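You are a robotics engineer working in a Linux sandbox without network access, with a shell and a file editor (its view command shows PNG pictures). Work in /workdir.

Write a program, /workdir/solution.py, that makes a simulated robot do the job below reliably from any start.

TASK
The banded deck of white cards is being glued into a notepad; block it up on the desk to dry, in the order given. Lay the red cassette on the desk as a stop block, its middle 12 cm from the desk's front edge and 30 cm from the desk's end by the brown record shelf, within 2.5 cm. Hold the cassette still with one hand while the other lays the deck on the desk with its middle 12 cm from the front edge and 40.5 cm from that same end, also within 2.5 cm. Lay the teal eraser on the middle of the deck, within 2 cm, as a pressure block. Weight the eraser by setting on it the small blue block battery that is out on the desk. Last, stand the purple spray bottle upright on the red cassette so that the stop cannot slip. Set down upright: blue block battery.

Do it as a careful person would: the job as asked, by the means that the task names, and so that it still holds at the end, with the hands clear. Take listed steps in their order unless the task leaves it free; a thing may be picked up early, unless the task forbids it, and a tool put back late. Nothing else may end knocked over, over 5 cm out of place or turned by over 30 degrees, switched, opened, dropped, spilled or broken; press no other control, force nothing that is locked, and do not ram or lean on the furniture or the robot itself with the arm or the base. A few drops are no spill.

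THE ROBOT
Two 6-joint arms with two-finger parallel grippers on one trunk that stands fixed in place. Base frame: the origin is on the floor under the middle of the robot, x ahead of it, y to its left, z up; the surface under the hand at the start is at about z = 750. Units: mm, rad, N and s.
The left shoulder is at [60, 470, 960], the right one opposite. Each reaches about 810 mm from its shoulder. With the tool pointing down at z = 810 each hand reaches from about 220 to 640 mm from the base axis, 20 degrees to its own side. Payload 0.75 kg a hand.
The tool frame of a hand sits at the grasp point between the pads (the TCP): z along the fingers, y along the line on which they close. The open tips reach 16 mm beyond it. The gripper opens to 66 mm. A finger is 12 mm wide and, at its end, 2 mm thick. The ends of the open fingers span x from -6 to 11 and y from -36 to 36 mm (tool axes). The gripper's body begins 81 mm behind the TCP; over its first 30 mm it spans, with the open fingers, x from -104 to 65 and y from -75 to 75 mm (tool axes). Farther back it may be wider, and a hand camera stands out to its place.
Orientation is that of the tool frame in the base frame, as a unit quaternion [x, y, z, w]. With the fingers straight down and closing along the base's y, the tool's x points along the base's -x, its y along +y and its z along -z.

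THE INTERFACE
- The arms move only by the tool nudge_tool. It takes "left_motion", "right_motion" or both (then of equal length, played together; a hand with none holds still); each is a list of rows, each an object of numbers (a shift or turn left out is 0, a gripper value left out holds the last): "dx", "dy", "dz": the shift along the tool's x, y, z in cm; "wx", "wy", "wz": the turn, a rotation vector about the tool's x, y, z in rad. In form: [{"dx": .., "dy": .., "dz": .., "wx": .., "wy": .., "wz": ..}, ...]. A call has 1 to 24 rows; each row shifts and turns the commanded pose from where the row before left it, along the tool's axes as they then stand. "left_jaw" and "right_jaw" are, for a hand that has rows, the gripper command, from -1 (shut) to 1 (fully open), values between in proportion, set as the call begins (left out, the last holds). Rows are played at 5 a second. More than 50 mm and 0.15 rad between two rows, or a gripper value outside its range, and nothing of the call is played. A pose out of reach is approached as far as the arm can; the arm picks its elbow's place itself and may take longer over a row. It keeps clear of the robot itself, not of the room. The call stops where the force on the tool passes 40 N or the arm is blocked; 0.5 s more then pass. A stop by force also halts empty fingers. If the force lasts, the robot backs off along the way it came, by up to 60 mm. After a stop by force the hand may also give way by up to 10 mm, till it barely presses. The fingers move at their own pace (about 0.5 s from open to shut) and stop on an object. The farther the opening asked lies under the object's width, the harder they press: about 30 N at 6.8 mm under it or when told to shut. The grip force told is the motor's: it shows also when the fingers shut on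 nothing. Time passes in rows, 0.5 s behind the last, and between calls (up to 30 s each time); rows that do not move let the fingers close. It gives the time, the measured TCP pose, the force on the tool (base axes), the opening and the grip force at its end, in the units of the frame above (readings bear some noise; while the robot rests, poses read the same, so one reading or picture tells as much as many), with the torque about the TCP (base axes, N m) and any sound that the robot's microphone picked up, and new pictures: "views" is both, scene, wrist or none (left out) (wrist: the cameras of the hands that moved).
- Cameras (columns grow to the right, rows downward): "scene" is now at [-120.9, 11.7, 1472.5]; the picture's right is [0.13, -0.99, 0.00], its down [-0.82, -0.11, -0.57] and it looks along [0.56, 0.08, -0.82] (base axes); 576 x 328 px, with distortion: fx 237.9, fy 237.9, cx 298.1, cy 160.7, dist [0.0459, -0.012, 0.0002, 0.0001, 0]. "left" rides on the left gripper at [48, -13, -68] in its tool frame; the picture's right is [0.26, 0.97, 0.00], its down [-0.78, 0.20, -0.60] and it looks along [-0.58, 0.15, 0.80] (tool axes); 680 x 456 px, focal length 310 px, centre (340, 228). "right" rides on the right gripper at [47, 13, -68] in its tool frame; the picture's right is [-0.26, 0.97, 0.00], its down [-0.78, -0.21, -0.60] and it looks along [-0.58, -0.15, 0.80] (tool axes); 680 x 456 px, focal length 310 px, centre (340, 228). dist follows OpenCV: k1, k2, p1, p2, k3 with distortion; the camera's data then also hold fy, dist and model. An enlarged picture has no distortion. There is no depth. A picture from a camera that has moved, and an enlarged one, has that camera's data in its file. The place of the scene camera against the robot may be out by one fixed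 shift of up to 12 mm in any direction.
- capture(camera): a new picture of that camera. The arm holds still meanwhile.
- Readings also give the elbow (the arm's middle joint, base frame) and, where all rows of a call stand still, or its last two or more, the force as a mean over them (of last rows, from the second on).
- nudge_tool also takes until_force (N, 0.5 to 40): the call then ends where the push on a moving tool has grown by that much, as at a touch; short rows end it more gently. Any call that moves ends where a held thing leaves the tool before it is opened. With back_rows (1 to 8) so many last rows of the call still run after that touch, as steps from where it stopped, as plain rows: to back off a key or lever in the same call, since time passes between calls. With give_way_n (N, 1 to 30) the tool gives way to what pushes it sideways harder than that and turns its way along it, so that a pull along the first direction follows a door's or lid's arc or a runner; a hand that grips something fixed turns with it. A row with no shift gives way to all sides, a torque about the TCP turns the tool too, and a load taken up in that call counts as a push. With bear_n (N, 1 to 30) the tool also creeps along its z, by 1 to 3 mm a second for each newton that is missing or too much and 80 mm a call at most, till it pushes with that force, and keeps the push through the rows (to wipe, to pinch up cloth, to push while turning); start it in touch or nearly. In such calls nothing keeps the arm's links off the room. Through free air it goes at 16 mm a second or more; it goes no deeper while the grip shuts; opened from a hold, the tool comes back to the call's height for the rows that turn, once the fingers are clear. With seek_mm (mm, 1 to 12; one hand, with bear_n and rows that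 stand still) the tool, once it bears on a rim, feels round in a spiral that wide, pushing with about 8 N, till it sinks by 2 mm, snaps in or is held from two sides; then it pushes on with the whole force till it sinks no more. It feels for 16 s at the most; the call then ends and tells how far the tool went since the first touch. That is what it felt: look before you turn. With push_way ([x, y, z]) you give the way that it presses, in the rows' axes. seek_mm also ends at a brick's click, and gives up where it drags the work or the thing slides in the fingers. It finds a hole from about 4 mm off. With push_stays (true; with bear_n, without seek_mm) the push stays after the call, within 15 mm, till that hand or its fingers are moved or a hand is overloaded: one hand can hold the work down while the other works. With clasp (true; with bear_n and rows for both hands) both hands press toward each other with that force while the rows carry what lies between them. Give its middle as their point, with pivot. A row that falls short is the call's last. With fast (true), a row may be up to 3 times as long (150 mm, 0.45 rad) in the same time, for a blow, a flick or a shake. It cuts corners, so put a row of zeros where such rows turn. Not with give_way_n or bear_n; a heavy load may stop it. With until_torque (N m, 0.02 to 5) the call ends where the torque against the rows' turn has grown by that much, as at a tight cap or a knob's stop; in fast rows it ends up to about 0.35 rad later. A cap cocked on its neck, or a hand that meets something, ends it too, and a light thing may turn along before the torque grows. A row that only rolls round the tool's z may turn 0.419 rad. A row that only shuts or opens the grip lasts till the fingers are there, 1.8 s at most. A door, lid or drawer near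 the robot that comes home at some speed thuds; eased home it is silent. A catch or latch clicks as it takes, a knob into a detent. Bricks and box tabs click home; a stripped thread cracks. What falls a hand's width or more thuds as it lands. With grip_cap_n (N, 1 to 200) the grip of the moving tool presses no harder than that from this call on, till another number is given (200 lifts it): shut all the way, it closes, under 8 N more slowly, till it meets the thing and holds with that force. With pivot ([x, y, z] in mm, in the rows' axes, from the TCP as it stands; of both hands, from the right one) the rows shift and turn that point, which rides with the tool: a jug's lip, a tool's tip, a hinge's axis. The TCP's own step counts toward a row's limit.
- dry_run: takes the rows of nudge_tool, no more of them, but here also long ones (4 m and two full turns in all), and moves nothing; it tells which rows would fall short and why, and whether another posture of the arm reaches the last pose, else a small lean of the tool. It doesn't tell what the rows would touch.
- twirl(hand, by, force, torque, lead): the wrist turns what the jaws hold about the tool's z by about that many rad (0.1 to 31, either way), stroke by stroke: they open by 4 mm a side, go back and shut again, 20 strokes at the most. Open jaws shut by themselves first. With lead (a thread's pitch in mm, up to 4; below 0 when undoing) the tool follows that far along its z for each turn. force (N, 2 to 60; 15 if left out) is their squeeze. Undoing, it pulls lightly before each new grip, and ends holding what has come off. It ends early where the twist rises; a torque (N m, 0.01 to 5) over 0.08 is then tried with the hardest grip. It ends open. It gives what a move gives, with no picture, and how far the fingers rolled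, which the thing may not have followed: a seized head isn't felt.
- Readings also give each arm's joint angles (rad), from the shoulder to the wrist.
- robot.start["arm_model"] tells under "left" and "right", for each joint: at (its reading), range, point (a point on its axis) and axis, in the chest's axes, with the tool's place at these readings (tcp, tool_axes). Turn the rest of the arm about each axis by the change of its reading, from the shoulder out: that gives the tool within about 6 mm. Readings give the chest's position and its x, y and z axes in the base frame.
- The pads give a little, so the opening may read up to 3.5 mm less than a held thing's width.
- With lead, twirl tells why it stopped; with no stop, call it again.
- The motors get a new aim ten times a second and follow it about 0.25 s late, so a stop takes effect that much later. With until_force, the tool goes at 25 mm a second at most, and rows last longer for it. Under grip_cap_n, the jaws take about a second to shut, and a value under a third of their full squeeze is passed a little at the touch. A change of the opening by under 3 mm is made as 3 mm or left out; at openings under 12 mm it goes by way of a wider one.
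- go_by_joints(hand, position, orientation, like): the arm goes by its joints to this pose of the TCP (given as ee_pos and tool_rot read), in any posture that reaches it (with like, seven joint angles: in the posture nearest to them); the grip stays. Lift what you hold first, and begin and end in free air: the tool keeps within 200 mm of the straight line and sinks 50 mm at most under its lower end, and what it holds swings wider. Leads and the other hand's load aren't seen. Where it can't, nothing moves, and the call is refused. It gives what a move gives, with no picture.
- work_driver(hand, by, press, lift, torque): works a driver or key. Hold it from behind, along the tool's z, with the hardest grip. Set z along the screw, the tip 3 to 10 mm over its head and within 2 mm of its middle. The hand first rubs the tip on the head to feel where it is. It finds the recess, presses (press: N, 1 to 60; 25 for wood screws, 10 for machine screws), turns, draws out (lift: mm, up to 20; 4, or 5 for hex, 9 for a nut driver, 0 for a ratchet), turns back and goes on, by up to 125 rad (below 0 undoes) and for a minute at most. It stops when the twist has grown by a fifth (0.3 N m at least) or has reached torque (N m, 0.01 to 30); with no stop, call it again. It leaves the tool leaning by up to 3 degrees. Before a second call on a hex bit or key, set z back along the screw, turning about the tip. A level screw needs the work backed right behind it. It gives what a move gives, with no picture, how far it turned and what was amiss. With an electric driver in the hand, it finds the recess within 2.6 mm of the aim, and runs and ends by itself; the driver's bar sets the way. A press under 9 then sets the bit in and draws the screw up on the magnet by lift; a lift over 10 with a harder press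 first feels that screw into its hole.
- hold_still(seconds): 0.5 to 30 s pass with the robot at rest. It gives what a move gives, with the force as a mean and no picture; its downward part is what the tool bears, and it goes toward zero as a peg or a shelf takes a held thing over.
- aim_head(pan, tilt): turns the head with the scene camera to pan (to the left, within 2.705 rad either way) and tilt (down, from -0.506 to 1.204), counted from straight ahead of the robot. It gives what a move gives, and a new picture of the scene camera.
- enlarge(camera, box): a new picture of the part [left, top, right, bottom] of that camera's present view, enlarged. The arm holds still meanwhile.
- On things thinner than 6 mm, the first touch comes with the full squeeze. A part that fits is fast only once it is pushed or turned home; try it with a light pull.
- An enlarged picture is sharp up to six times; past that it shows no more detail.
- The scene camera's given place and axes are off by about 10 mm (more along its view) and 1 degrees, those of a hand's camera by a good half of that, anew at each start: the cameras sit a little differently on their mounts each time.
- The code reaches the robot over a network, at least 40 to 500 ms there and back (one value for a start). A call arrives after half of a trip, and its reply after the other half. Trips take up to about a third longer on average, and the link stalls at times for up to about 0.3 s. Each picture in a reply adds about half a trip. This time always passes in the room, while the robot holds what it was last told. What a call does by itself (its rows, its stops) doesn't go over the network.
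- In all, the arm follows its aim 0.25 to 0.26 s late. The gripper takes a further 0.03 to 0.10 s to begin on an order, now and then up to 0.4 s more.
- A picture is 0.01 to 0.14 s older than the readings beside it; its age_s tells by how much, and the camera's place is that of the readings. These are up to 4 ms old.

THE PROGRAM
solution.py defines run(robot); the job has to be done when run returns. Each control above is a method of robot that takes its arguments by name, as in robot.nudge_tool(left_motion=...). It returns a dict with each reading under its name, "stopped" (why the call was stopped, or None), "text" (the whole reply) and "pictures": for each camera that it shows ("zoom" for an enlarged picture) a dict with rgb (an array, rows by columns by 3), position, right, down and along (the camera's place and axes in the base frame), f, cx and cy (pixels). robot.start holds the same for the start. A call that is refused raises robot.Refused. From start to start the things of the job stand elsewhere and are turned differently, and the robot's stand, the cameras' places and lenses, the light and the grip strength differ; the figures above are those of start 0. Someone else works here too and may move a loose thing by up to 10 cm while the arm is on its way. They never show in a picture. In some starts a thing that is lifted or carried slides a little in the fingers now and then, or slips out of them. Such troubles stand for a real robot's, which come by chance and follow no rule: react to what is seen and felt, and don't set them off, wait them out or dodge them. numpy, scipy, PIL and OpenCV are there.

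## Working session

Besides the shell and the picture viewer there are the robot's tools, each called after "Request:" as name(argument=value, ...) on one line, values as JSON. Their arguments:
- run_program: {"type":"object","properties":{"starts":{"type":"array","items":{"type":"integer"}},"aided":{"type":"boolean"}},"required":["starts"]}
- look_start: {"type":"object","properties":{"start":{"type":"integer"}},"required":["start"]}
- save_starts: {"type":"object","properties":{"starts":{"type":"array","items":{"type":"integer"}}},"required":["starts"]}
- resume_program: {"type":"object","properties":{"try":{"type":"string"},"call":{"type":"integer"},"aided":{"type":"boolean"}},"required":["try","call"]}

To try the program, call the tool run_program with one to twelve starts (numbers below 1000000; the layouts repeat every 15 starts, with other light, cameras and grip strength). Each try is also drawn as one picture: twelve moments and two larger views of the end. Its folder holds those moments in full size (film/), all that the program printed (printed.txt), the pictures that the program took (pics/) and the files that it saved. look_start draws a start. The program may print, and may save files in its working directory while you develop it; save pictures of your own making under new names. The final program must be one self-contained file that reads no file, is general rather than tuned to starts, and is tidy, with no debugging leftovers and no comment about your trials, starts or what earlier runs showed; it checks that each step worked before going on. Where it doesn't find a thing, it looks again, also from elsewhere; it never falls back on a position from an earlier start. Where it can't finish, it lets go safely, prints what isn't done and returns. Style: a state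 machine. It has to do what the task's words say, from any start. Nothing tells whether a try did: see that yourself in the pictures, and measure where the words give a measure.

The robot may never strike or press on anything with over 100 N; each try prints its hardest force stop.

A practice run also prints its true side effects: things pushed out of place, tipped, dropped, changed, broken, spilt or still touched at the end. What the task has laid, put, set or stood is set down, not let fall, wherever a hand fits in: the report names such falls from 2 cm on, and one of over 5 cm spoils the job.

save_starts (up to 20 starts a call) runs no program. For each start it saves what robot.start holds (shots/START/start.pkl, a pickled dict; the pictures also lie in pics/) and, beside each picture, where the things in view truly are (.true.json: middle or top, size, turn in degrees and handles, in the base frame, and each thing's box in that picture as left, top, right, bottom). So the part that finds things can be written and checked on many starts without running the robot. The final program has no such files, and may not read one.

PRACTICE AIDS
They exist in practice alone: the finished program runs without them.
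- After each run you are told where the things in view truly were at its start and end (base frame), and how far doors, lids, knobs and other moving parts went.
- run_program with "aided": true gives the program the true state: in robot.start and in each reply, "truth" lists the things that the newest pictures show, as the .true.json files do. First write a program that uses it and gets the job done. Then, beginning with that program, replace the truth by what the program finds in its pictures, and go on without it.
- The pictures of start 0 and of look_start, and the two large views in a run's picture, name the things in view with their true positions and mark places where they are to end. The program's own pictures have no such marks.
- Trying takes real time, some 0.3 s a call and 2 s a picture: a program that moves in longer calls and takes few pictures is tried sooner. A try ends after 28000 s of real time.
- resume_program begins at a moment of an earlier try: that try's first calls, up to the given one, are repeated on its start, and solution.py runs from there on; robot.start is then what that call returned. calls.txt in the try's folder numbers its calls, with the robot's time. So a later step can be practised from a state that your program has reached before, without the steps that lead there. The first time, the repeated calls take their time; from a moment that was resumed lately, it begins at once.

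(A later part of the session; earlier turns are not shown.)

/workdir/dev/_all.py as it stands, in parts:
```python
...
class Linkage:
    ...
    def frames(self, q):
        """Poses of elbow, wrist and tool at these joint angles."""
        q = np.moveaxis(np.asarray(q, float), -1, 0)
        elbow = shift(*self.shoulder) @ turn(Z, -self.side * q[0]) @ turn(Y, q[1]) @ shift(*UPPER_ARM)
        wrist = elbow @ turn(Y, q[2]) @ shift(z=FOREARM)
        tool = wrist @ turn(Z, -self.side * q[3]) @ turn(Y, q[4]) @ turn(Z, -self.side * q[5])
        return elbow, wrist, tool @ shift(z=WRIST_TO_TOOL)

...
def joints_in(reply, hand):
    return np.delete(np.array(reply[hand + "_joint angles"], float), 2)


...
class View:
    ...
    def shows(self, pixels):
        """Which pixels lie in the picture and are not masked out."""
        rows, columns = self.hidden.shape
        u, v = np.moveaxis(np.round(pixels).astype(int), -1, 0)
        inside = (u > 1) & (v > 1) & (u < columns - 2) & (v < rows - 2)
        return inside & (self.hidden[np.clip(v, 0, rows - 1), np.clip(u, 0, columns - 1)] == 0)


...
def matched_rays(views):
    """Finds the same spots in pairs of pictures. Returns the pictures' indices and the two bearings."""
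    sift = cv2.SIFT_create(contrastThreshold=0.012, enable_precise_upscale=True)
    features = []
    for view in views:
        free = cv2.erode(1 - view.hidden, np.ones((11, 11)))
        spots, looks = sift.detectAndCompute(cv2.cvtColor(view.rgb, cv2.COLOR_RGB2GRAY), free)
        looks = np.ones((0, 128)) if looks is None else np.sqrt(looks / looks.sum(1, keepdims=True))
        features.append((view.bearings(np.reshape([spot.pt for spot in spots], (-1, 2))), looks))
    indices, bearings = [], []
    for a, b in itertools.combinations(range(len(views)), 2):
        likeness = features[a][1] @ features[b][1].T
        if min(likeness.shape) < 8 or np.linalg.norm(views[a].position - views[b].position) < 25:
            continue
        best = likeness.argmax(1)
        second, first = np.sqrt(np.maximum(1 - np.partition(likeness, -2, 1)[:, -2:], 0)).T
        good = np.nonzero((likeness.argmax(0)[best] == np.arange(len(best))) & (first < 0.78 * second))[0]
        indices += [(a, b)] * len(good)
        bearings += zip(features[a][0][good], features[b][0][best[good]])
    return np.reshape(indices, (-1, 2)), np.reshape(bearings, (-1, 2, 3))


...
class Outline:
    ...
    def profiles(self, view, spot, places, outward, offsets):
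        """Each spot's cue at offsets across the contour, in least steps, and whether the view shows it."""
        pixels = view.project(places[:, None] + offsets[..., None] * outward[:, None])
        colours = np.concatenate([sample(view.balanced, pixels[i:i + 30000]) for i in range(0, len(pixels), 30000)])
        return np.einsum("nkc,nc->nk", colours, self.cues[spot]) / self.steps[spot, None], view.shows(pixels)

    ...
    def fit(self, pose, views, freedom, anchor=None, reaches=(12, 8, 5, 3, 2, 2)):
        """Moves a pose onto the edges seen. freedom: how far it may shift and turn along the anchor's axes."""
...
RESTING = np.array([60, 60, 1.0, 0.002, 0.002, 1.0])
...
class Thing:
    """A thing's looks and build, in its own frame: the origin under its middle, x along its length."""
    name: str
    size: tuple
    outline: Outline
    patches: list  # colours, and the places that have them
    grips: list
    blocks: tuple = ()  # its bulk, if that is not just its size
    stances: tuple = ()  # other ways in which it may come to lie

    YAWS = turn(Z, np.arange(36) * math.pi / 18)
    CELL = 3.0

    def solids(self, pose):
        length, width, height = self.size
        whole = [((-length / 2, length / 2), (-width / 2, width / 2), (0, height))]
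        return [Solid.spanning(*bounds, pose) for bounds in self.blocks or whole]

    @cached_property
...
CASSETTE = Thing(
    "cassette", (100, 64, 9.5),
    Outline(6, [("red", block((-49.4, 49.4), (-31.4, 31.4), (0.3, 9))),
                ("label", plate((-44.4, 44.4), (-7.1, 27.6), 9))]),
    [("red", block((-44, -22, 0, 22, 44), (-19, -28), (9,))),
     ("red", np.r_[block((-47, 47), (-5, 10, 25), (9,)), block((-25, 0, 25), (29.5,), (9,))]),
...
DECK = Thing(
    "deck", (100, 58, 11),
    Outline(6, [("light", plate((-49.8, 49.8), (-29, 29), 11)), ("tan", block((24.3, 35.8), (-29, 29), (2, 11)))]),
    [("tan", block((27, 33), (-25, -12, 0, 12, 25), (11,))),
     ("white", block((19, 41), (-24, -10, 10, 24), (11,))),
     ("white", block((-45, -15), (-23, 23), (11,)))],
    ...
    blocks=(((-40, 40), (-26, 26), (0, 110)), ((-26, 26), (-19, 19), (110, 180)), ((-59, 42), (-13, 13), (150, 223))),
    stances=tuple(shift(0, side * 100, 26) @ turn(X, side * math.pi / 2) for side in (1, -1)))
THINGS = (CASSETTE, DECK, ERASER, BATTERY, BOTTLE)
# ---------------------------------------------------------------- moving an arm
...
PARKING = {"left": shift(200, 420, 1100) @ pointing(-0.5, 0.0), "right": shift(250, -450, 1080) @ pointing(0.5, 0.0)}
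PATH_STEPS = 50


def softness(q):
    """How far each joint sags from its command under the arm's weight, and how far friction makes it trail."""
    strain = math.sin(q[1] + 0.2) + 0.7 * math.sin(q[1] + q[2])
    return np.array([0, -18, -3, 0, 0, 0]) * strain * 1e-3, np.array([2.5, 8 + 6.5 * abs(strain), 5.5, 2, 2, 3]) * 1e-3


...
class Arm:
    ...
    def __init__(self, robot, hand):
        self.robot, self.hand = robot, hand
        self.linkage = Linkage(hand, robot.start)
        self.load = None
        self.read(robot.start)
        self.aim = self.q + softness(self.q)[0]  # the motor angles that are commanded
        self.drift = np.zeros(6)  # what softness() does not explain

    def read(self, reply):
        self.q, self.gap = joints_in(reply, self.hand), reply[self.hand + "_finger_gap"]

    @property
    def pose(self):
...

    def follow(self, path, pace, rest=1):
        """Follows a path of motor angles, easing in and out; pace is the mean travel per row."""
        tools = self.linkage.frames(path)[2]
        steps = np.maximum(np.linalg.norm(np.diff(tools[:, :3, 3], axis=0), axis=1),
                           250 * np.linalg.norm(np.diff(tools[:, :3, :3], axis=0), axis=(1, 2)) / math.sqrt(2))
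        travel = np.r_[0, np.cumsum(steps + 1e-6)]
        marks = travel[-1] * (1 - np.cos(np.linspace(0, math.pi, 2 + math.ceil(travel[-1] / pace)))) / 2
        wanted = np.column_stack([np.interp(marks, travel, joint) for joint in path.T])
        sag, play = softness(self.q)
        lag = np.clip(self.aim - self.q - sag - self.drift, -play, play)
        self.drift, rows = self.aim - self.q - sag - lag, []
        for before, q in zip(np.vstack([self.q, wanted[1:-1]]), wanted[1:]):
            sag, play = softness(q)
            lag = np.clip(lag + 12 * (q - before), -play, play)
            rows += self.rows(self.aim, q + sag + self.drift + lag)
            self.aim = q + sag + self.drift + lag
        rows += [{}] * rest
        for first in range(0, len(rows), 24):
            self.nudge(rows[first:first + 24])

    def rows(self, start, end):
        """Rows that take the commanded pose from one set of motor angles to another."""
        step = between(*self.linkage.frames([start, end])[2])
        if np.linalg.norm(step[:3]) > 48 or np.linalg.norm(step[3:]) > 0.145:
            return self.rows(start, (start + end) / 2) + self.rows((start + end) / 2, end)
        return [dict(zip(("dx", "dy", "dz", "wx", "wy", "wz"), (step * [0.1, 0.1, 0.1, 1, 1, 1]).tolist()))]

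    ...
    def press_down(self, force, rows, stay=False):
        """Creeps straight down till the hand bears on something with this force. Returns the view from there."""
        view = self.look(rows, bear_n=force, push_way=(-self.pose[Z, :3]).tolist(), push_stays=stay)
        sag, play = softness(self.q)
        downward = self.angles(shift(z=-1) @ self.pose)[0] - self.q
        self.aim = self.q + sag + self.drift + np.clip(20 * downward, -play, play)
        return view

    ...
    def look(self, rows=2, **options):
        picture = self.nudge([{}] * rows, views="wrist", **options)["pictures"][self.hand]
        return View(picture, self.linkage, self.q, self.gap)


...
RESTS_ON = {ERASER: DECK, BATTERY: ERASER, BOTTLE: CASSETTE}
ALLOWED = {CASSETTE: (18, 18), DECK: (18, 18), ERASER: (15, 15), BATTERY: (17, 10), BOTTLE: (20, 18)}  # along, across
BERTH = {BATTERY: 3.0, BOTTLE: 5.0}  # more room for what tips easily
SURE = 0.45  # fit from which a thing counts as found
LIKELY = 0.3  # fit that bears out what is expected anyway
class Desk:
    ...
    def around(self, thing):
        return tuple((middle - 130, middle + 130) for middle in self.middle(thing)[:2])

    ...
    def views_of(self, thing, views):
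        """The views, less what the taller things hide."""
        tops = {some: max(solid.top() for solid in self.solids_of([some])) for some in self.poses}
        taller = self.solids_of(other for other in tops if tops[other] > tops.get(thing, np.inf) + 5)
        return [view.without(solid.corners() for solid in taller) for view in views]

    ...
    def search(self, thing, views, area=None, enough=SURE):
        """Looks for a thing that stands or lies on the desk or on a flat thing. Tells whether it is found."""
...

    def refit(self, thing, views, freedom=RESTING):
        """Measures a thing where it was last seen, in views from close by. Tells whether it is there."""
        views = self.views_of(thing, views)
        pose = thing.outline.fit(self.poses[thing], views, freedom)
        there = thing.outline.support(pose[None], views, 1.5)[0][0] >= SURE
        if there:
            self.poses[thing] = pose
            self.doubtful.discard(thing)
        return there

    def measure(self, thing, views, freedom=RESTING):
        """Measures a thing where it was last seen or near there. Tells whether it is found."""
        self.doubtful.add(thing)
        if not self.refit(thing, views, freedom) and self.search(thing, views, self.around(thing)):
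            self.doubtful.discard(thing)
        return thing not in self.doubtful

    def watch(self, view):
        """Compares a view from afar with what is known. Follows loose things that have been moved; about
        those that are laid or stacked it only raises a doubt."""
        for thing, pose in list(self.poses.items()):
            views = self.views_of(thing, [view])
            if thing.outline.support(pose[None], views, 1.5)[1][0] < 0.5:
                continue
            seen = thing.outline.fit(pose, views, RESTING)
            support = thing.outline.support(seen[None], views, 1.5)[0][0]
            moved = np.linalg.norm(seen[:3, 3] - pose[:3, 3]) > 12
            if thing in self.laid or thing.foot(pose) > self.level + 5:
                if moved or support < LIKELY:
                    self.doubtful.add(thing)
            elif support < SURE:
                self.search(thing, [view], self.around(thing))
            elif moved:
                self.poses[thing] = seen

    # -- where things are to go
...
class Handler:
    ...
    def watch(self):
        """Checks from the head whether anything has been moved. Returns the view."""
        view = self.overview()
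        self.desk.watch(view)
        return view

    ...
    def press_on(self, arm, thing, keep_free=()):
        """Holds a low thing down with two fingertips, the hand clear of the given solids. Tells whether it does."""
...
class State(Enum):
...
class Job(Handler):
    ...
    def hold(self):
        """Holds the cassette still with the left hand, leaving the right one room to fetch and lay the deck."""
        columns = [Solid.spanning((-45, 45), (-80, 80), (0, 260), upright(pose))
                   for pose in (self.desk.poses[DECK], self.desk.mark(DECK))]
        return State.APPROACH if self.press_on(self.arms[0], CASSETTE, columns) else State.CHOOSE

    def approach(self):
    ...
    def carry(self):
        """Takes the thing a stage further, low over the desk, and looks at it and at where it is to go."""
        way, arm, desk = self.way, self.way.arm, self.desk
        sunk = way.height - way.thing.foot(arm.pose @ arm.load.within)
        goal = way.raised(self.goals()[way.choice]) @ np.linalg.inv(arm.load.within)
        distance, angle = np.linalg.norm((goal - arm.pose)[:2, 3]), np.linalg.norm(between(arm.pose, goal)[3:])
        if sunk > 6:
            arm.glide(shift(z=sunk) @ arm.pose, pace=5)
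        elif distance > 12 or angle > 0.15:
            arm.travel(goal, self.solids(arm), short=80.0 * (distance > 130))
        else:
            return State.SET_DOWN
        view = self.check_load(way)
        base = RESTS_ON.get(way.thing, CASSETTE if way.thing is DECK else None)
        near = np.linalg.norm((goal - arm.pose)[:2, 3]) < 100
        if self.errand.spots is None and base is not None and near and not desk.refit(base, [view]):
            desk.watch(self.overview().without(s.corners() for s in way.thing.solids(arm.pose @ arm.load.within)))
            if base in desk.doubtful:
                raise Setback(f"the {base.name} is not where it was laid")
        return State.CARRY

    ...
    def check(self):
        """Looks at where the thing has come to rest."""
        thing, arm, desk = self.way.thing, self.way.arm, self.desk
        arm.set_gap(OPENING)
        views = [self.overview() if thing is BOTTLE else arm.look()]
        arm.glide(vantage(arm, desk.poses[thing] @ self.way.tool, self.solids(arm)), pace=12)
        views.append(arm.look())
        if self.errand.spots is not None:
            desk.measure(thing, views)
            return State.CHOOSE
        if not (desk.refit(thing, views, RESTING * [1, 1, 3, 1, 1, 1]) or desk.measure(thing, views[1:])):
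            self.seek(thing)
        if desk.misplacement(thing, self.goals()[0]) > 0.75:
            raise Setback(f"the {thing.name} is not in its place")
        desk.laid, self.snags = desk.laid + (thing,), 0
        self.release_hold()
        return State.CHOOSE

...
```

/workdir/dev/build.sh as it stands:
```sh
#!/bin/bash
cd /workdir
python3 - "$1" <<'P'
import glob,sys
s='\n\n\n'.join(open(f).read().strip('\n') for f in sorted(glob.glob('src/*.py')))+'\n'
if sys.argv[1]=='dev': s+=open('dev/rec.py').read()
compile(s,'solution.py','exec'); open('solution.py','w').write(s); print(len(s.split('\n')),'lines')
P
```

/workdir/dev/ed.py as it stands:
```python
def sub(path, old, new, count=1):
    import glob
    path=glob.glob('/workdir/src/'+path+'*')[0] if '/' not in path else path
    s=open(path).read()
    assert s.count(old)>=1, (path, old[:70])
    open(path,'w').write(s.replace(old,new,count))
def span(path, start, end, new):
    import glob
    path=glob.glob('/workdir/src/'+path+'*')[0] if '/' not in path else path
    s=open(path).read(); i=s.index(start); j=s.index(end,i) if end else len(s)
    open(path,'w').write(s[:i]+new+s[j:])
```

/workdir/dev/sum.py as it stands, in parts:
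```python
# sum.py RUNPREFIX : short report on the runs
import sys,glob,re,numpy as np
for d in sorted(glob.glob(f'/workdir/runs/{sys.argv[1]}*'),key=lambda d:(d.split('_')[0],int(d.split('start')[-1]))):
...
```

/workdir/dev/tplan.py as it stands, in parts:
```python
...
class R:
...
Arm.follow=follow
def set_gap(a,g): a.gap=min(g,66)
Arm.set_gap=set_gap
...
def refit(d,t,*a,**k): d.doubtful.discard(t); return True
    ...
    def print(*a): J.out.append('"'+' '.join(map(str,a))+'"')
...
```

```bash
cd /workdir; cat > /tmp/e.py <<'E'
exec(open('/workdir/dev/ed.py').read())
# arm
sub('40','PATH_STEPS = 50\n','''COMPLIANCE = np.array([5.0, 6.5, 3.7]) * 1e-6  # of the three big joints, rad per N mm
PATH_STEPS = 50
''')
sub('40','8 + 6.5 * abs(strain)','9 + 7 * abs(strain)')
sub('40','''        self.aim = self.q + softness(self.q)[0]  # the motor angles that are commanded
        self.drift = np.zeros(6)  # what softness() does not explain
''','''        self.aim = self.q + softness(self.q)[0]  # the motor angles that were last commanded
''')
sub('40','''        self.q, self.gap = joints_in(reply, self.hand), reply[self.hand + "_finger_gap"]
''','''        self.q, self.gap = joints_in(reply, self.hand), reply[self.hand + "_finger_gap"]
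        self.force = np.array(reply[self.hand + "_ft_force"])
''')
sub('40','''            self.aim = self.q
            raise''','''            raise''')
span('40','    def follow(self','        tools = self.linkage.frames(path)[2]','''    def lag(self):
        """How far the joints trail their command: as was planned, unless the motors' effort tells otherwise."""
        sag, play = softness(self.q)
        lag = np.clip(self.aim - self.q - sag, -play, play)
        wrists = self.linkage.frames(self.q + 1e-3 * np.eye(4, 6, -1))[1][:, :3, 3]
        torques = 1e3 * (wrists[1:] - wrists[0]) @ (self.force + [0, 0, self.load.thing.weight if self.load else 0])
        felt = -COMPLIANCE * torques - 0.27 * sag[:3]
        lag[:3] = np.where(np.abs(felt - lag[:3]) > 0.008, felt, lag[:3])
        return lag

    def follow(self, path, pace, rest=1):
        """Follows a path of motor angles, easing in and out; pace is the mean travel per row."""
''')
span('40','        sag, play = softness(self.q)\n        lag = np.clip(self.aim - self.q - sag - self.drift','        rows += [{}] * rest','''        lag, rows = self.lag(), []
        self.aim = self.q + softness(self.q)[0] + lag
        for before, q in zip(np.vstack([self.q, wanted[1:-1]]), wanted[1:]):
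            sag, play = softness(q)
            lag = np.clip(lag + 12 * (q - before), -play, play)
            rows += self.rows(self.aim, q + sag + lag)
            self.aim = q + sag + lag
''')
span('40','        view = self.look(rows, bear_n','    def set_gap','''        return self.look(rows, bear_n=force, push_way=(-self.pose[Z, :3]).tolist(), push_stays=stay)

''')
sub('30','''    stances: tuple = ()  # other ways in which it may come to lie
''','''    stances: tuple = ()  # other ways in which it may come to lie
    weight: float = 0.0  # where it is enough to pull the arm down
''')
sub('30','''for side in (1, -1)))
THINGS''','''for side in (1, -1)),
    weight=4.0)
THINGS''')
# shadows
sub('30','''        return np.einsum("nkc,nc->nk", colours, self.cues[spot]) / self.steps[spot, None], view.shows(pixels)''',
'''        steps = self.steps[spot] * np.clip(colours.max((1, 2)), 0.3, 1)  # in a shadow, all steps are smaller
        return np.einsum("nkc,nc->nk", colours, self.cues[spot]) / steps[:, None], view.shows(pixels)''')
# desk
sub('50','ALLOWED = {CASSETTE: (18, 18), DECK: (18, 18),','ALLOWED = {CASSETTE: (14, 17), DECK: (19, 19),')
sub('50','SURE = 0.45','CLEAR = 0.65  # fit that leaves no room for a better one\nSURE = 0.45')
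span('50','    def refit(self','    def watch(self','''    def refit(self, thing, views, freedom=RESTING):
        """Measures a thing where it was last seen, in views from close by. Returns the fit; 0 if it is not there."""
        views = self.views_of(thing, views)
        pose = thing.outline.fit(self.poses[thing], views, freedom)
        support = thing.outline.support(pose[None], views, 1.5)[0][0]
        if support < SURE:
            return 0.0
        self.poses[thing] = pose
        self.doubtful.discard(thing)
        return support

    def measure(self, thing, views, freedom=RESTING):
        """Measures a thing where it was last seen or, if it fits better, near there. Tells whether it is found."""
        self.doubtful.add(thing)
        support = self.refit(thing, views, freedom)
        if support < CLEAR and self.search(thing, views, self.around(thing), max(support, SURE)):
            self.doubtful.discard(thing)
        return thing not in self.doubtful

''')
sub('50','''            elif support < SURE:
                self.search(thing, [view], self.around(thing))
            elif moved:
                self.poses[thing] = seen
''','''                continue
            if moved and support >= SURE:
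                self.poses[thing] = seen
            if support < CLEAR:
                self.search(thing, [view], self.around(thing), max(support, SURE))
''')
# job
sub('70','''        return State.APPROACH if self.press_on(self.arms[0], CASSETTE, columns) else State.CHOOSE''','''        self.press_on(self.arms[0], CASSETTE, columns)
        return State.CHOOSE''')
sub('70','''near and not desk.refit(base, [view]):''','''near and not desk.refit(base, [view]) and not self.holder:''')
sub('70','''        if not (desk.refit(thing, views, RESTING * [1, 1, 3, 1, 1, 1]) or desk.measure(thing, views[1:])):''','''        if not (desk.measure(thing, views, RESTING * [1, 1, 3, 1, 1, 1]) or desk.measure(thing, views[1:])):''')
E
python3 /tmp/e.py; grep -n "drift\|\.aim" src/*.py dev/tplan.py; dev/build.sh dev; python3 dev/tplan.py 0 1 0 3 2>&1 | tail
```

```text
src/40_arm.py:47:        self.aim = self.q + softness(self.q)[0]  # the motor angles that were last commanded
src/40_arm.py:136:        lag = np.clip(self.aim - self.q - sag, -play, play)
src/40_arm.py:152:        self.aim = self.q + softness(self.q)[0] + lag
src/40_arm.py:156:            rows += self.rows(self.aim, q + sag + lag)
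src/40_arm.py:157:            self.aim = q + sag + lag
src/70_job.py:94:        self.scene = self.robot.aim_head(pan=0.07 * (self.snags % 3), tilt=0.93)["pictures"]["scene"]
1820 lines
0  cass:l0 10° | hold 40° | deck:r0 0° | eras:r0 0° | batt:r0 20° | bott:l0 0° | "done" 2s
```

Request:
run_program(starts=[12,18,21,23,24,25,26,29], aided=true)

```text
start 12: the program ran to its end; ended at 638 s after 310 calls; force stops 0; side effects: none; picture: runs/010_start12/film.png
truly, at the start (base frame, mm): cassette middle [325.0, 110.0, 755.0], turned -90.0 degrees; banded card deck middle [324.0, -136.0, 755.0], turned -90.0 degrees; eraser middle [411.0, -154.0, 756.0], turned -90.0 degrees; block battery middle [498.0, 12.0, 774.0], turned 37.0 degrees; desk cleaner bottle middle [495.0, 96.0, 862.0], turned 67.0 degrees; desk cleaner bottle trigger middle [482.0, 68.0, 930.0], turned to -0.0 degrees (shut 0.0, open 20.0); crumpled paper ball middle [601.0, 291.0, 770.0], turned -90.0 degrees; memory card middle [616.0, 38.0, 751.0], turned -105.0 degrees; memory card middle [606.0, -9.0, 751.0], turned -80.0 degrees; mobile phone middle [670.0, 200.0, 754.0], turned -84.0 degrees; card reader middle [635.0, -100.0, 763.0], turned -90.0 degrees; usb dock middle [650.0, -220.0, 764.0], turned -90.0 degrees; reader cord middle [683.0, -167.0, 754.0]; usb stick middle [605.0, -334.0, 754.0], turned -20.0 degrees; cassette middle [720.0, 70.0, 755.0], turned -82.0 degrees
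truly, at the end (base frame, mm): cassette middle [376.0, 40.0, 755.0], turned -90.0 degrees; desk front top [395.0, -700.0, 750.0], turned -90.0 degrees; banded card deck middle [371.0, -60.0, 755.0], turned -90.0 degrees; eraser middle [371.0, -59.0, 767.0], turned -89.0 degrees; block battery middle [370.0, -57.0, 797.0], turned 91.0 degrees; desk cleaner bottle middle [372.0, 33.0, 872.0], turned 90.0 degrees
truly, parts that move: desk cleaner bottle trigger turns from 0 (shut) to 20 (open) degrees: -0 at the start, -0 to -0 on the way, -0 at the end; top drawer unit drawer slides from 0 (shut) to 455 (open) mm: 0 at the start, 0 to 0 on the way, 0 at the end; tape rewind key slides from 0 (shut) to 2 (open) mm: -0 at the start, -0 to -0 on the way, -0 at the end; tape play key slides from 0 (shut) to 2 (open) mm: -0 at the start, -0 to -0 on the way, -0 at the end; microphone switch turns from -10 (shut) to 10 (open) degrees: -10 at the start, -10 to -10 on the way, -10 at the end; tape forward key slides from 0 (shut) to 2 (open) mm: -0 at the start, -0 to -0 on the way, -0 at the end; tape stop key slides from 0 (shut) to 2 (open) mm: -0 at the start, -0 to -0 on the way, -0 at the end; tape eject key slides from 0 (shut) to 2 (open) mm: -0 at the start, -0 to -0 on the way, -0 at the end
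CARRY: stopped in row 5 (left hand): the held thing left the tool; the commanded pose is now the measured one
done
t 637.5 calls 310 views 109 cpu 36

start 18: the program ran to its end; ended at 485 s after 213 calls; force stops 0; side effects: none; picture: runs/010_start18/film.png
truly, at the start (base frame, mm): cassette middle [332.0, 147.0, 755.0], turned -90.0 degrees; desk front top [395.0, -700.0, 750.0], turned -90.0 degrees; banded card deck middle [304.0, -210.0, 755.0], turned -90.0 degrees; eraser middle [474.0, -163.0, 756.0], turned -90.0 degrees; block battery middle [478.0, 57.0, 774.0], turned 88.0 degrees; desk cleaner bottle middle [433.0, 228.0, 862.0], turned -49.0 degrees; desk cleaner bottle trigger middle [413.0, 251.0, 930.0], turned to -0.0 degrees (shut 0.0, open 20.0); card reader middle [635.0, -100.0, 763.0], turned -90.0 degrees; memory card middle [606.0, -9.0, 751.0], turned -80.0 degrees; usb dock middle [650.0, -220.0, 764.0], turned -90.0 degrees
truly, at the end (base frame, mm): cassette middle [375.0, 43.0, 755.0], turned -90.0 degrees; desk front top [395.0, -700.0, 750.0], turned -90.0 degrees; banded card deck middle [374.0, -58.0, 755.0], turned -90.0 degrees; eraser middle [374.0, -57.0, 767.0], turned -90.0 degrees; block battery middle [375.0, -60.0, 797.0], turned 89.0 degrees; desk cleaner bottle middle [376.0, 50.0, 872.0], turned -90.0 degrees; desk cleaner bottle trigger middle [376.0, 81.0, 940.0], turned to -0.0 degrees (shut 0.0, open 20.0)
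truly, parts that move: desk cleaner bottle trigger turns from 0 (shut) to 20 (open) degrees: -0 at the start, -0 to -0 on the way, -0 at the end; top drawer unit drawer slides from 0 (shut) to 455 (open) mm: 0 at the start, 0 to 0 on the way, 0 at the end; tape rewind key slides from 0 (shut) to 2 (open) mm: -0 at the start, -0 to -0 on the way, -0 at the end; tape play key slides from 0 (shut) to 2 (open) mm: -0 at the start, -0 to -0 on the way, -0 at the end; pitch wheel turns from -40 (shut) to 40 (open) degrees: -0 at the start, -0 to -0 on the way, -0 at the end; modulation wheel turns from 0 (shut) to 80 (open) degrees: -0 at the start, -0 to -0 on the way, -0 at the end; microphone switch turns from -10 (shut) to 10 (open) degrees: -10 at the start, -10 to -10 on the way, -10 at the end; tape eject key slides from 0 (shut) to 2 (open) mm: -0 at the start, -0 to -0 on the way, -0 at the end
done
t 484.9 calls 213 views 75 cpu 33

start 21: the program ran to its end; ended at 460 s after 219 calls; force stops 0; side effects: none; picture: runs/010_start21/film.png
truly, at the start (base frame, mm): cassette middle [290.0, 119.0, 755.0], turned -90.0 degrees; banded card deck middle [278.0, -191.0, 755.0], turned -90.0 degrees; eraser middle [446.0, -252.0, 756.0], turned -90.0 degrees; block battery middle [419.0, 15.0, 774.0], turned 82.0 degrees; desk cleaner bottle middle [432.0, 195.0, 862.0], turned -64.0 degrees; desk cleaner bottle trigger middle [419.0, 222.0, 930.0], turned to -0.0 degrees (shut 0.0, open 20.0); card reader middle [585.0, -150.0, 763.0], turned -90.0 degrees; usb dock middle [600.0, -270.0, 764.0], turned -90.0 degrees; memory card middle [556.0, -59.0, 751.0], turned -80.0 degrees; usb stick middle [555.0, -384.0, 754.0], turned -20.0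 degrees; reader cord middle [633.0, -217.0, 754.0]; usb stick middle [597.0, -370.0, 754.0], turned -12.0 degrees; memory card middle [566.0, -12.0, 751.0], turned -105.0 degrees; usb stick middle [628.0, -405.0, 754.0], turned 10.0 degrees; crumpled paper ball middle [551.0, 241.0, 770.0], turned -90.0 degrees
truly, at the end (base frame, mm): cassette middle [324.0, -6.0, 755.0], turned -91.0 degrees; desk front top [345.0, -750.0, 750.0], turned -90.0 degrees; banded card deck middle [321.0, -109.0, 755.0], turned -91.0 degrees; eraser middle [321.0, -105.0, 767.0], turned -90.0 degrees; block battery middle [325.0, -105.0, 797.0], turned 89.0 degrees; desk cleaner bottle middle [325.0, 1.0, 872.0], turned -90.0 degrees; desk cleaner bottle trigger middle [325.0, 32.0, 940.0], turned to -0.0 degrees (shut 0.0, open 20.0)
truly, parts that move: desk cleaner bottle trigger turns from 0 (shut) to 20 (open) degrees: -0 at the start, -0 to -0 on the way, -0 at the end; tape rewind key slides from 0 (shut) to 2 (open) mm: -0 at the start, -0 to -0 on the way, -0 at the end; tape play key slides from 0 (shut) to 2 (open) mm: -0 at the start, -0 to -0 on the way, -0 at the end; tape forward key slides from 0 (shut) to 2 (open) mm: -0 at the start, -0 to -0 on the way, -0 at the end; tape stop key slides from 0 (shut) to 2 (open) mm: -0 at the start, -0 to -0 on the way, -0 at the end; microphone switch turns from -10 (shut) to 10 (open) degrees: -10 at the start, -10 to -10 on the way, -10 at the end; tape eject key slides from 0 (shut) to 2 (open) mm: -0 at the start, -0 to -0 on the way, -0 at the end
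done
t 459.8 calls 219 views 75 cpu 37

start 23: the program ran to its end; ended at 518 s after 227 calls; force stops 0; side effects: none; picture: runs/010_start23/film.png
truly, at the start (base frame, mm): cassette middle [336.0, 68.0, 755.0], turned -90.0 degrees; desk front top [395.0, -750.0, 750.0], turned -90.0 degrees; banded card deck middle [335.0, -252.0, 755.0], turned -90.0 degrees; eraser middle [488.0, -238.0, 756.0], turned -90.0 degrees; block battery middle [514.0, -61.0, 774.0], turned -64.0 degrees; desk cleaner bottle middle [461.0, 168.0, 862.0], turned -1.0 degrees; desk cleaner bottle trigger middle [430.0, 168.0, 930.0], turned to -0.0 degrees (shut 0.0, open 20.0); crumpled paper ball middle [601.0, 241.0, 770.0], turned -90.0 degrees; card reader middle [635.0, -150.0, 763.0], turned -90.0 degrees; usb dock middle [650.0, -270.0, 764.0], turned -90.0 degrees; memory card middle [616.0, -12.0, 751.0], turned -105.0 degrees; memory card middle [606.0, -59.0, 751.0], turned -80.0 degrees; usb stick middle [605.0, -384.0, 754.0], turned -20.0 degrees; mobile phone middle [670.0, 150.0, 754.0], turned -84.0 degrees; reader cord middle [683.0, -217.0, 754.0]; usb stick middle [647.0, -370.0, 754.0], turned -12.0 degrees
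truly, at the end (base frame, mm): cassette middle [373.0, -4.0, 755.0], turned -90.0 degrees; desk front top [395.0, -750.0, 750.0], turned -90.0 degrees; banded card deck middle [368.0, -109.0, 755.0], turned -90.0 degrees; eraser middle [369.0, -108.0, 767.0], turned -90.0 degrees; block battery middle [369.0, -108.0, 797.0], turned -89.0 degrees; desk cleaner bottle middle [373.0, 2.0, 872.0], turned -90.0 degrees
truly, parts that move: desk cleaner bottle trigger turns from 0 (shut) to 20 (open) degrees: -0 at the start, -0 to -0 on the way, -0 at the end; tape rewind key slides from 0 (shut) to 2 (open) mm: -0 at the start, -0 to -0 on the way, -0 at the end; top drawer unit drawer slides from 0 (shut) to 455 (open) mm: 0 at the start, 0 to 0 on the way, 0 at the end; tape play key slides from 0 (shut) to 2 (open) mm: -0 at the start, -0 to -0 on the way, -0 at the end; microphone switch turns from -10 (shut) to 10 (open) degrees: -10 at the start, -10 to -10 on the way, -10 at the end; tape eject key slides from 0 (shut) to 2 (open) mm: -0 at the start, -0 to -0 on the way, -0 at the end; tape forward key slides from 0 (shut) to 2 (open) mm: -0 at the start, -0 to -0 on the way, -0 at the end
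done
t 518.0 calls 227 views 83 cpu 45

start 24: the program ran to its end; ended at 456 s after 213 calls; force stops 0; side effects: none; picture: runs/010_start24/film.png
truly, at the start (base frame, mm): cassette middle [306.0, 110.0, 755.0], turned -90.0 degrees; banded card deck middle [313.0, -232.0, 755.0], turned -90.0 degrees; eraser middle [409.0, -281.0, 756.0], turned -90.0 degrees; block battery middle [476.0, -57.0, 774.0], turned -39.0 degrees; desk cleaner bottle middle [474.0, 188.0, 862.0], turned 131.0 degrees; desk cleaner bottle trigger middle [494.0, 165.0, 930.0], turned to -0.0 degrees (shut 0.0, open 20.0); memory card middle [616.0, -12.0, 751.0], turned -105.0 degrees; crumpled paper ball middle [601.0, 241.0, 770.0], turned -90.0 degrees; memory card middle [606.0, -59.0, 751.0], turned -80.0 degrees; mobile phone middle [670.0, 150.0, 754.0], turned -84.0 degrees; card reader middle [635.0, -150.0, 763.0], turned -90.0 degrees; usb dock middle [650.0, -270.0, 764.0], turned -90.0 degrees; usb stick middle [605.0, -384.0, 754.0], turned -20.0 degrees; cassette middle [720.0, 20.0, 755.0], turned -82.0 degrees; reader cord middle [683.0, -217.0, 754.0]; usb stick middle [647.0, -370.0, 754.0], turned -12.0 degrees
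truly, at the end (base frame, mm): cassette middle [371.0, -4.0, 755.0], turned -90.0 degrees; desk front top [395.0, -750.0, 750.0], turned -90.0 degrees; banded card deck middle [370.0, -106.0, 755.0], turned -90.0 degrees; eraser middle [369.0, -103.0, 767.0], turned -89.0 degrees; block battery middle [369.0, -106.0, 797.0], turned -89.0 degrees; desk cleaner bottle middle [371.0, -11.0, 872.0], turned 90.0 degrees; desk cleaner bottle trigger middle [371.0, -42.0, 940.0], turned to -0.0 degrees (shut 0.0, open 20.0)
truly, parts that move: desk cleaner bottle trigger turns from 0 (shut) to 20 (open) degrees: -0 at the start, -0 to -0 on the way, -0 at the end; tape rewind key slides from 0 (shut) to 2 (open) mm: -0 at the start, -0 to -0 on the way, -0 at the end; top drawer unit drawer slides from 0 (shut) to 455 (open) mm: 0 at the start, 0 to 0 on the way, 0 at the end; tape eject key slides from 0 (shut) to 2 (open) mm: -0 at the start, -0 to -0 on the way, -0 at the end; tape play key slides from 0 (shut) to 2 (open) mm: -0 at the start, -0 to -0 on the way, -0 at the end; microphone switch turns from -10 (shut) to 10 (open) degrees: -10 at the start, -10 to -10 on the way, -10 at the end; tape stop key slides from 0 (shut) to 2 (open) mm: -0 at the start, -0 to -0 on the way, -0 at the end; pitch wheel turns from -40 (shut) to 40 (open) degrees: -0 at the start, -0 to -0 on the way, -0 at the end
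done
t 455.8 calls 213 views 72 cpu 29

start 25: the program ran to its end; ended at 617 s after 262 calls; force stops 0; side effects: none; picture: runs/010_start25/film.png
truly, at the start (base frame, mm): cassette middle [387.0, 148.0, 755.0], turned -90.0 degrees; desk front top [445.0, -700.0, 750.0], turned -90.0 degrees; banded card deck middle [387.0, -202.0, 755.0], turned -90.0 degrees; eraser middle [530.0, -150.0, 756.0], turned -90.0 degrees; block battery middle [507.0, 4.0, 774.0], turned -130.0 degrees; desk cleaner bottle middle [501.0, 189.0, 862.0], turned -42.0 degrees; desk cleaner bottle trigger middle [478.0, 209.0, 930.0], turned to -0.0 degrees (shut 0.0, open 20.0); crumpled paper ball middle [651.0, 291.0, 770.0], turned -90.0 degrees
truly, at the end (base frame, mm): cassette middle [420.0, 44.0, 755.0], turned 96.0 degrees; desk front top [445.0, -700.0, 750.0], turned -90.0 degrees; banded card deck middle [423.0, -58.0, 755.0], turned -89.0 degrees; eraser middle [426.0, -52.0, 767.0], turned -89.0 degrees; block battery middle [425.0, -54.0, 797.0], turned -90.0 degrees; desk cleaner bottle middle [421.0, 50.0, 872.0], turned -84.0 degrees; desk cleaner bottle trigger middle [418.0, 81.0, 940.0], turned to -0.0 degrees (shut 0.0, open 20.0)
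truly, parts that move: desk cleaner bottle trigger turns from 0 (shut) to 20 (open) degrees: -0 at the start, -0 to -0 on the way, -0 at the end; top drawer unit drawer slides from 0 (shut) to 455 (open) mm: 0 at the start, 0 to 0 on the way, 0 at the end; tape rewind key slides from 0 (shut) to 2 (open) mm: -0 at the start, -0 to -0 on the way, -0 at the end; tape play key slides from 0 (shut) to 2 (open) mm: -0 at the start, -0 to -0 on the way, -0 at the end; tape forward key slides from 0 (shut) to 2 (open) mm: -0 at the start, -0 to -0 on the way, -0 at the end; pitch wheel turns from -40 (shut) to 40 (open) degrees: -0 at the start, -0 to -0 on the way, -0 at the end; modulation wheel turns from 0 (shut) to 80 (open) degrees: -0 at the start, -0 to -0 on the way, -0 at the end; first octave c key turns from 0 (shut) to 3 (open) degrees: -0 at the start, -0 to -0 on the way, -0 at the end
CARRY: stopped in row 7 (right hand): the held thing left the tool; the commanded pose is now the measured one
done
t 616.2 calls 262 views 85 cpu 32

start 26: the program ran to its end; ended at 455 s after 215 calls; force stops 0; side effects: none; picture: runs/010_start26/film.png
truly, at the start (base frame, mm): cassette middle [344.0, 79.0, 755.0], turned -90.0 degrees; desk front top [395.0, -750.0, 750.0], turned -90.0 degrees; banded card deck middle [354.0, -230.0, 755.0], turned -90.0 degrees; eraser middle [499.0, -215.0, 756.0], turned -90.0 degrees; block battery middle [499.0, 13.0, 774.0], turned -74.0 degrees; desk cleaner bottle middle [513.0, 219.0, 862.0], turned 180.0 degrees; desk cleaner bottle trigger middle [543.0, 219.0, 930.0], turned to -0.0 degrees (shut 0.0, open 20.0); card reader middle [635.0, -150.0, 763.0], turned -90.0 degrees; memory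 card middle [606.0, -59.0, 751.0], turned -80.0 degrees
truly, at the end (base frame, mm): cassette middle [372.0, -3.0, 755.0], turned -89.0 degrees; desk front top [395.0, -750.0, 750.0], turned -90.0 degrees; banded card deck middle [372.0, -109.0, 755.0], turned -88.0 degrees; eraser middle [371.0, -109.0, 767.0], turned -88.0 degrees; block battery middle [371.0, -109.0, 797.0], turned -90.0 degrees; desk cleaner bottle middle [373.0, -11.0, 872.0], turned 92.0 degrees; desk cleaner bottle trigger middle [374.0, -42.0, 940.0], turned to -0.0 degrees (shut 0.0, open 20.0)
truly, parts that move: desk cleaner bottle trigger turns from 0 (shut) to 20 (open) degrees: -0 at the start, -0 to -0 on the way, -0 at the end; tape rewind key slides from 0 (shut) to 2 (open) mm: -0 at the start, -0 to -0 on the way, -0 at the end; top drawer unit drawer slides from 0 (shut) to 455 (open) mm: 0 at the start, 0 to 0 on the way, 0 at the end; tape play key slides from 0 (shut) to 2 (open) mm: -0 at the start, -0 to -0 on the way, -0 at the end; tape forward key slides from 0 (shut) to 2 (open) mm: -0 at the start, -0 to -0 on the way, -0 at the end; tape stop key slides from 0 (shut) to 2 (open) mm: -0 at the start, -0 to -0 on the way, -0 at the end; tape eject key slides from 0 (shut) to 2 (open) mm: -0 at the start, -0 to -0 on the way, -0 at the end
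done
t 454.6 calls 215 views 73 cpu 33

start 29: the program ran to its end; ended at 548 s after 262 calls; force stops 0; side effects: none; picture: runs/010_start29/film.png
truly, at the start (base frame, mm): cassette middle [283.0, 110.0, 755.0], turned -90.0 degrees; desk front top [345.0, -700.0, 750.0], turned -90.0 degrees; banded card deck middle [286.0, -175.0, 755.0], turned -90.0 degrees; eraser middle [422.0, -107.0, 756.0], turned -90.0 degrees; block battery middle [449.0, 19.0, 774.0], turned 115.0 degrees; desk cleaner bottle middle [476.0, 175.0, 862.0], turned 94.0 degrees; desk cleaner bottle trigger middle [477.0, 144.0, 930.0], turned to -0.0 degrees (shut 0.0, open 20.0); crumpled paper ball middle [551.0, 291.0, 770.0], turned -90.0 degrees; card reader middle [585.0, -100.0, 763.0], turned -90.0 degrees; memory card middle [556.0, -9.0, 751.0], turned -80.0 degrees
truly, at the end (base frame, mm): cassette middle [325.0, 45.0, 755.0], turned -89.0 degrees; desk front top [345.0, -700.0, 750.0], turned -90.0 degrees; banded card deck middle [320.0, -62.0, 755.0], turned -90.0 degrees; eraser middle [322.0, -56.0, 767.0], turned -89.0 degrees; block battery middle [323.0, -60.0, 797.0], turned 91.0 degrees; desk cleaner bottle middle [325.0, 35.0, 872.0], turned 90.0 degrees; pitch wheel middle [555.0, -565.0, 790.0], turned to -0.0 degrees (shut -40.0, open 40.0); volume slider middle [555.0, -627.0, 813.0], slid to 22.0 (shut 0.0, open 44.0); modulation wheel middle [556.0, -595.0, 790.0], turned to -0.0 degrees (shut 0.0, open 80.0)
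truly, parts that move: desk cleaner bottle trigger turns from 0 (shut) to 20 (open) degrees: -0 at the start, -0 to -0 on the way, -0 at the end; pitch wheel turns from -40 (shut) to 40 (open) degrees: -0 at the start, -0 to -0 on the way, -0 at the end; volume slider slides from 0 (shut) to 44 (open) mm: 22 at the start, 22 to 22 on the way, 22 at the end; modulation wheel turns from 0 (shut) to 80 (open) degrees: -0 at the start, -0 to -0 on the way, -0 at the end; tape rewind key slides from 0 (shut) to 2 (open) mm: -0 at the start, -0 to -0 on the way, -0 at the end; tape play key slides from 0 (shut) to 2 (open) mm: -0 at the start, -0 to -0 on the way, -0 at the end; tape stop key slides from 0 (shut) to 2 (open) mm: -0 at the start, -0 to -0 on the way, -0 at the end; tape forward key slides from 0 (shut) to 2 (open) mm: -0 at the start, -0 to -0 on the way, -0 at the end
CARRY: stopped in row 7 (right hand): the held thing left the tool; the commanded pose is now the measured one
done
t 547.7 calls 262 views 86 cpu 31
```

```bash
cd /workdir; python3 dev/sum.py 010 | cut -c1-170; grep -h "travel" runs/010_start*/dbg.txt | python3 -c "
import sys,re,numpy as np
e=np.array([[float(x) for x in re.search(r'err \[(.*?)\]',l)[1].split()] for l in sys.stdin if 'err' in l]); n=np.linalg.norm(e,axis=1); print(np.percentile(n[n<40],[50,90,99,100]).round(1),(n>=40).sum(),len(n))"; python3 - <<'E'
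import json,glob
f=sorted(glob.glob('/workdir/shots/0/pics/*scene*.true.json'))[0]
d=json.load(open(f))
for t in (d if isinstance(d,list) else d.get('things',d)):
    if 'desk' in t['name'] and 'bottle' not in t['name'] or 'mark' in str(t): print(t)
E
```

```text
== 010_start12 ['637.5', '#310'] glide rms [1.2 1.3 2.2] max [4.7 4.6 8.5]
    206.1 #69 SAID CARRY: stopped in row 5 (left hand): the held thing left the tool; the commanded pose is now the measured one
    221.3 #78 SEEK cassette
    305.8 #122 PUT_ASIDE eraser
    452.2 #200 TRULY MOVED eraser [459.0, -167.0, 756.0] -93.0 -> [399.0, -199.0, 756.0] -90.0 0
    637.5 #310 SAID done
    637.5 #310 SAID t 637.5 calls 310 views 109 cpu 36
== 010_start18 ['484.9', '#213'] glide rms [1.  1.1 1.7] max [3.3 4.3 5.5]
    484.9 #213 SAID done
    484.9 #213 SAID t 484.9 calls 213 views 75 cpu 33
== 010_start21 ['459.8', '#219'] glide rms [1.  1.4 3. ] max [ 2.2  3.3 10.5]
    459.8 #219 SAID done
    459.8 #219 SAID t 459.8 calls 219 views 75 cpu 37
== 010_start23 ['518.0', '#227'] glide rms [1.  1.  2.2] max [3.5 3.5 7.3]
    518.0 #227 SAID done
    518.0 #227 SAID t 518.0 calls 227 views 83 cpu 45
== 010_start24 ['455.8', '#213'] glide rms [1.1 1.3 3.8] max [ 3.   3.6 18. ]
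    455.8 #213 SAID done
    455.8 #213 SAID t 455.8 calls 213 views 72 cpu 29
== 010_start25 ['616.2', '#262'] glide rms [1.5 1.4 2.9] max [ 4.6  5.  11.8]
    218.7 #69 TRULY MOVED cassette [387.0, 148.0, 755.0] -90.0 -> [396.0, 148.0, 755.0] -90.0 0
    255.7 #83 TRULY MOVED cassette [419.0, 50.0, 762.0] 90.0 -> [412.0, 55.0, 755.0] 96.0 0
    316.7 #113 SAID CARRY: stopped in row 7 (right hand): the held thing left the tool; the commanded pose is now the measured one
    345.1 #126 SEEK deck
    616.2 #262 SAID done
    616.2 #262 SAID t 616.2 calls 262 views 85 cpu 32
== 010_start26 ['454.6', '#215'] glide rms [1.1 1.2 2.3] max [3.4 3.9 8.6]
    454.6 #215 SAID done
    454.6 #215 SAID t 454.6 calls 215 views 73 cpu 33
== 010_start29 ['547.7', '#262'] glide rms [1.1 1.2 2. ] max [4.  2.7 7.7]
    269.8 #109 SAID CARRY: stopped in row 7 (right hand): the held thing left the tool; the commanded pose is now the measured one
    295.7 #122 SEEK deck
    547.7 #262 SAID done
    547.7 #262 SAID t 547.7 calls 262 views 86 cpu 31
[1.9 3.7 5.7 8.5] 24 192
{'name': 'desk front', 'top': [345.0, -700.0, 750.0], 'size': [1960.0, 260.0], 'yaw': -90.0}
```

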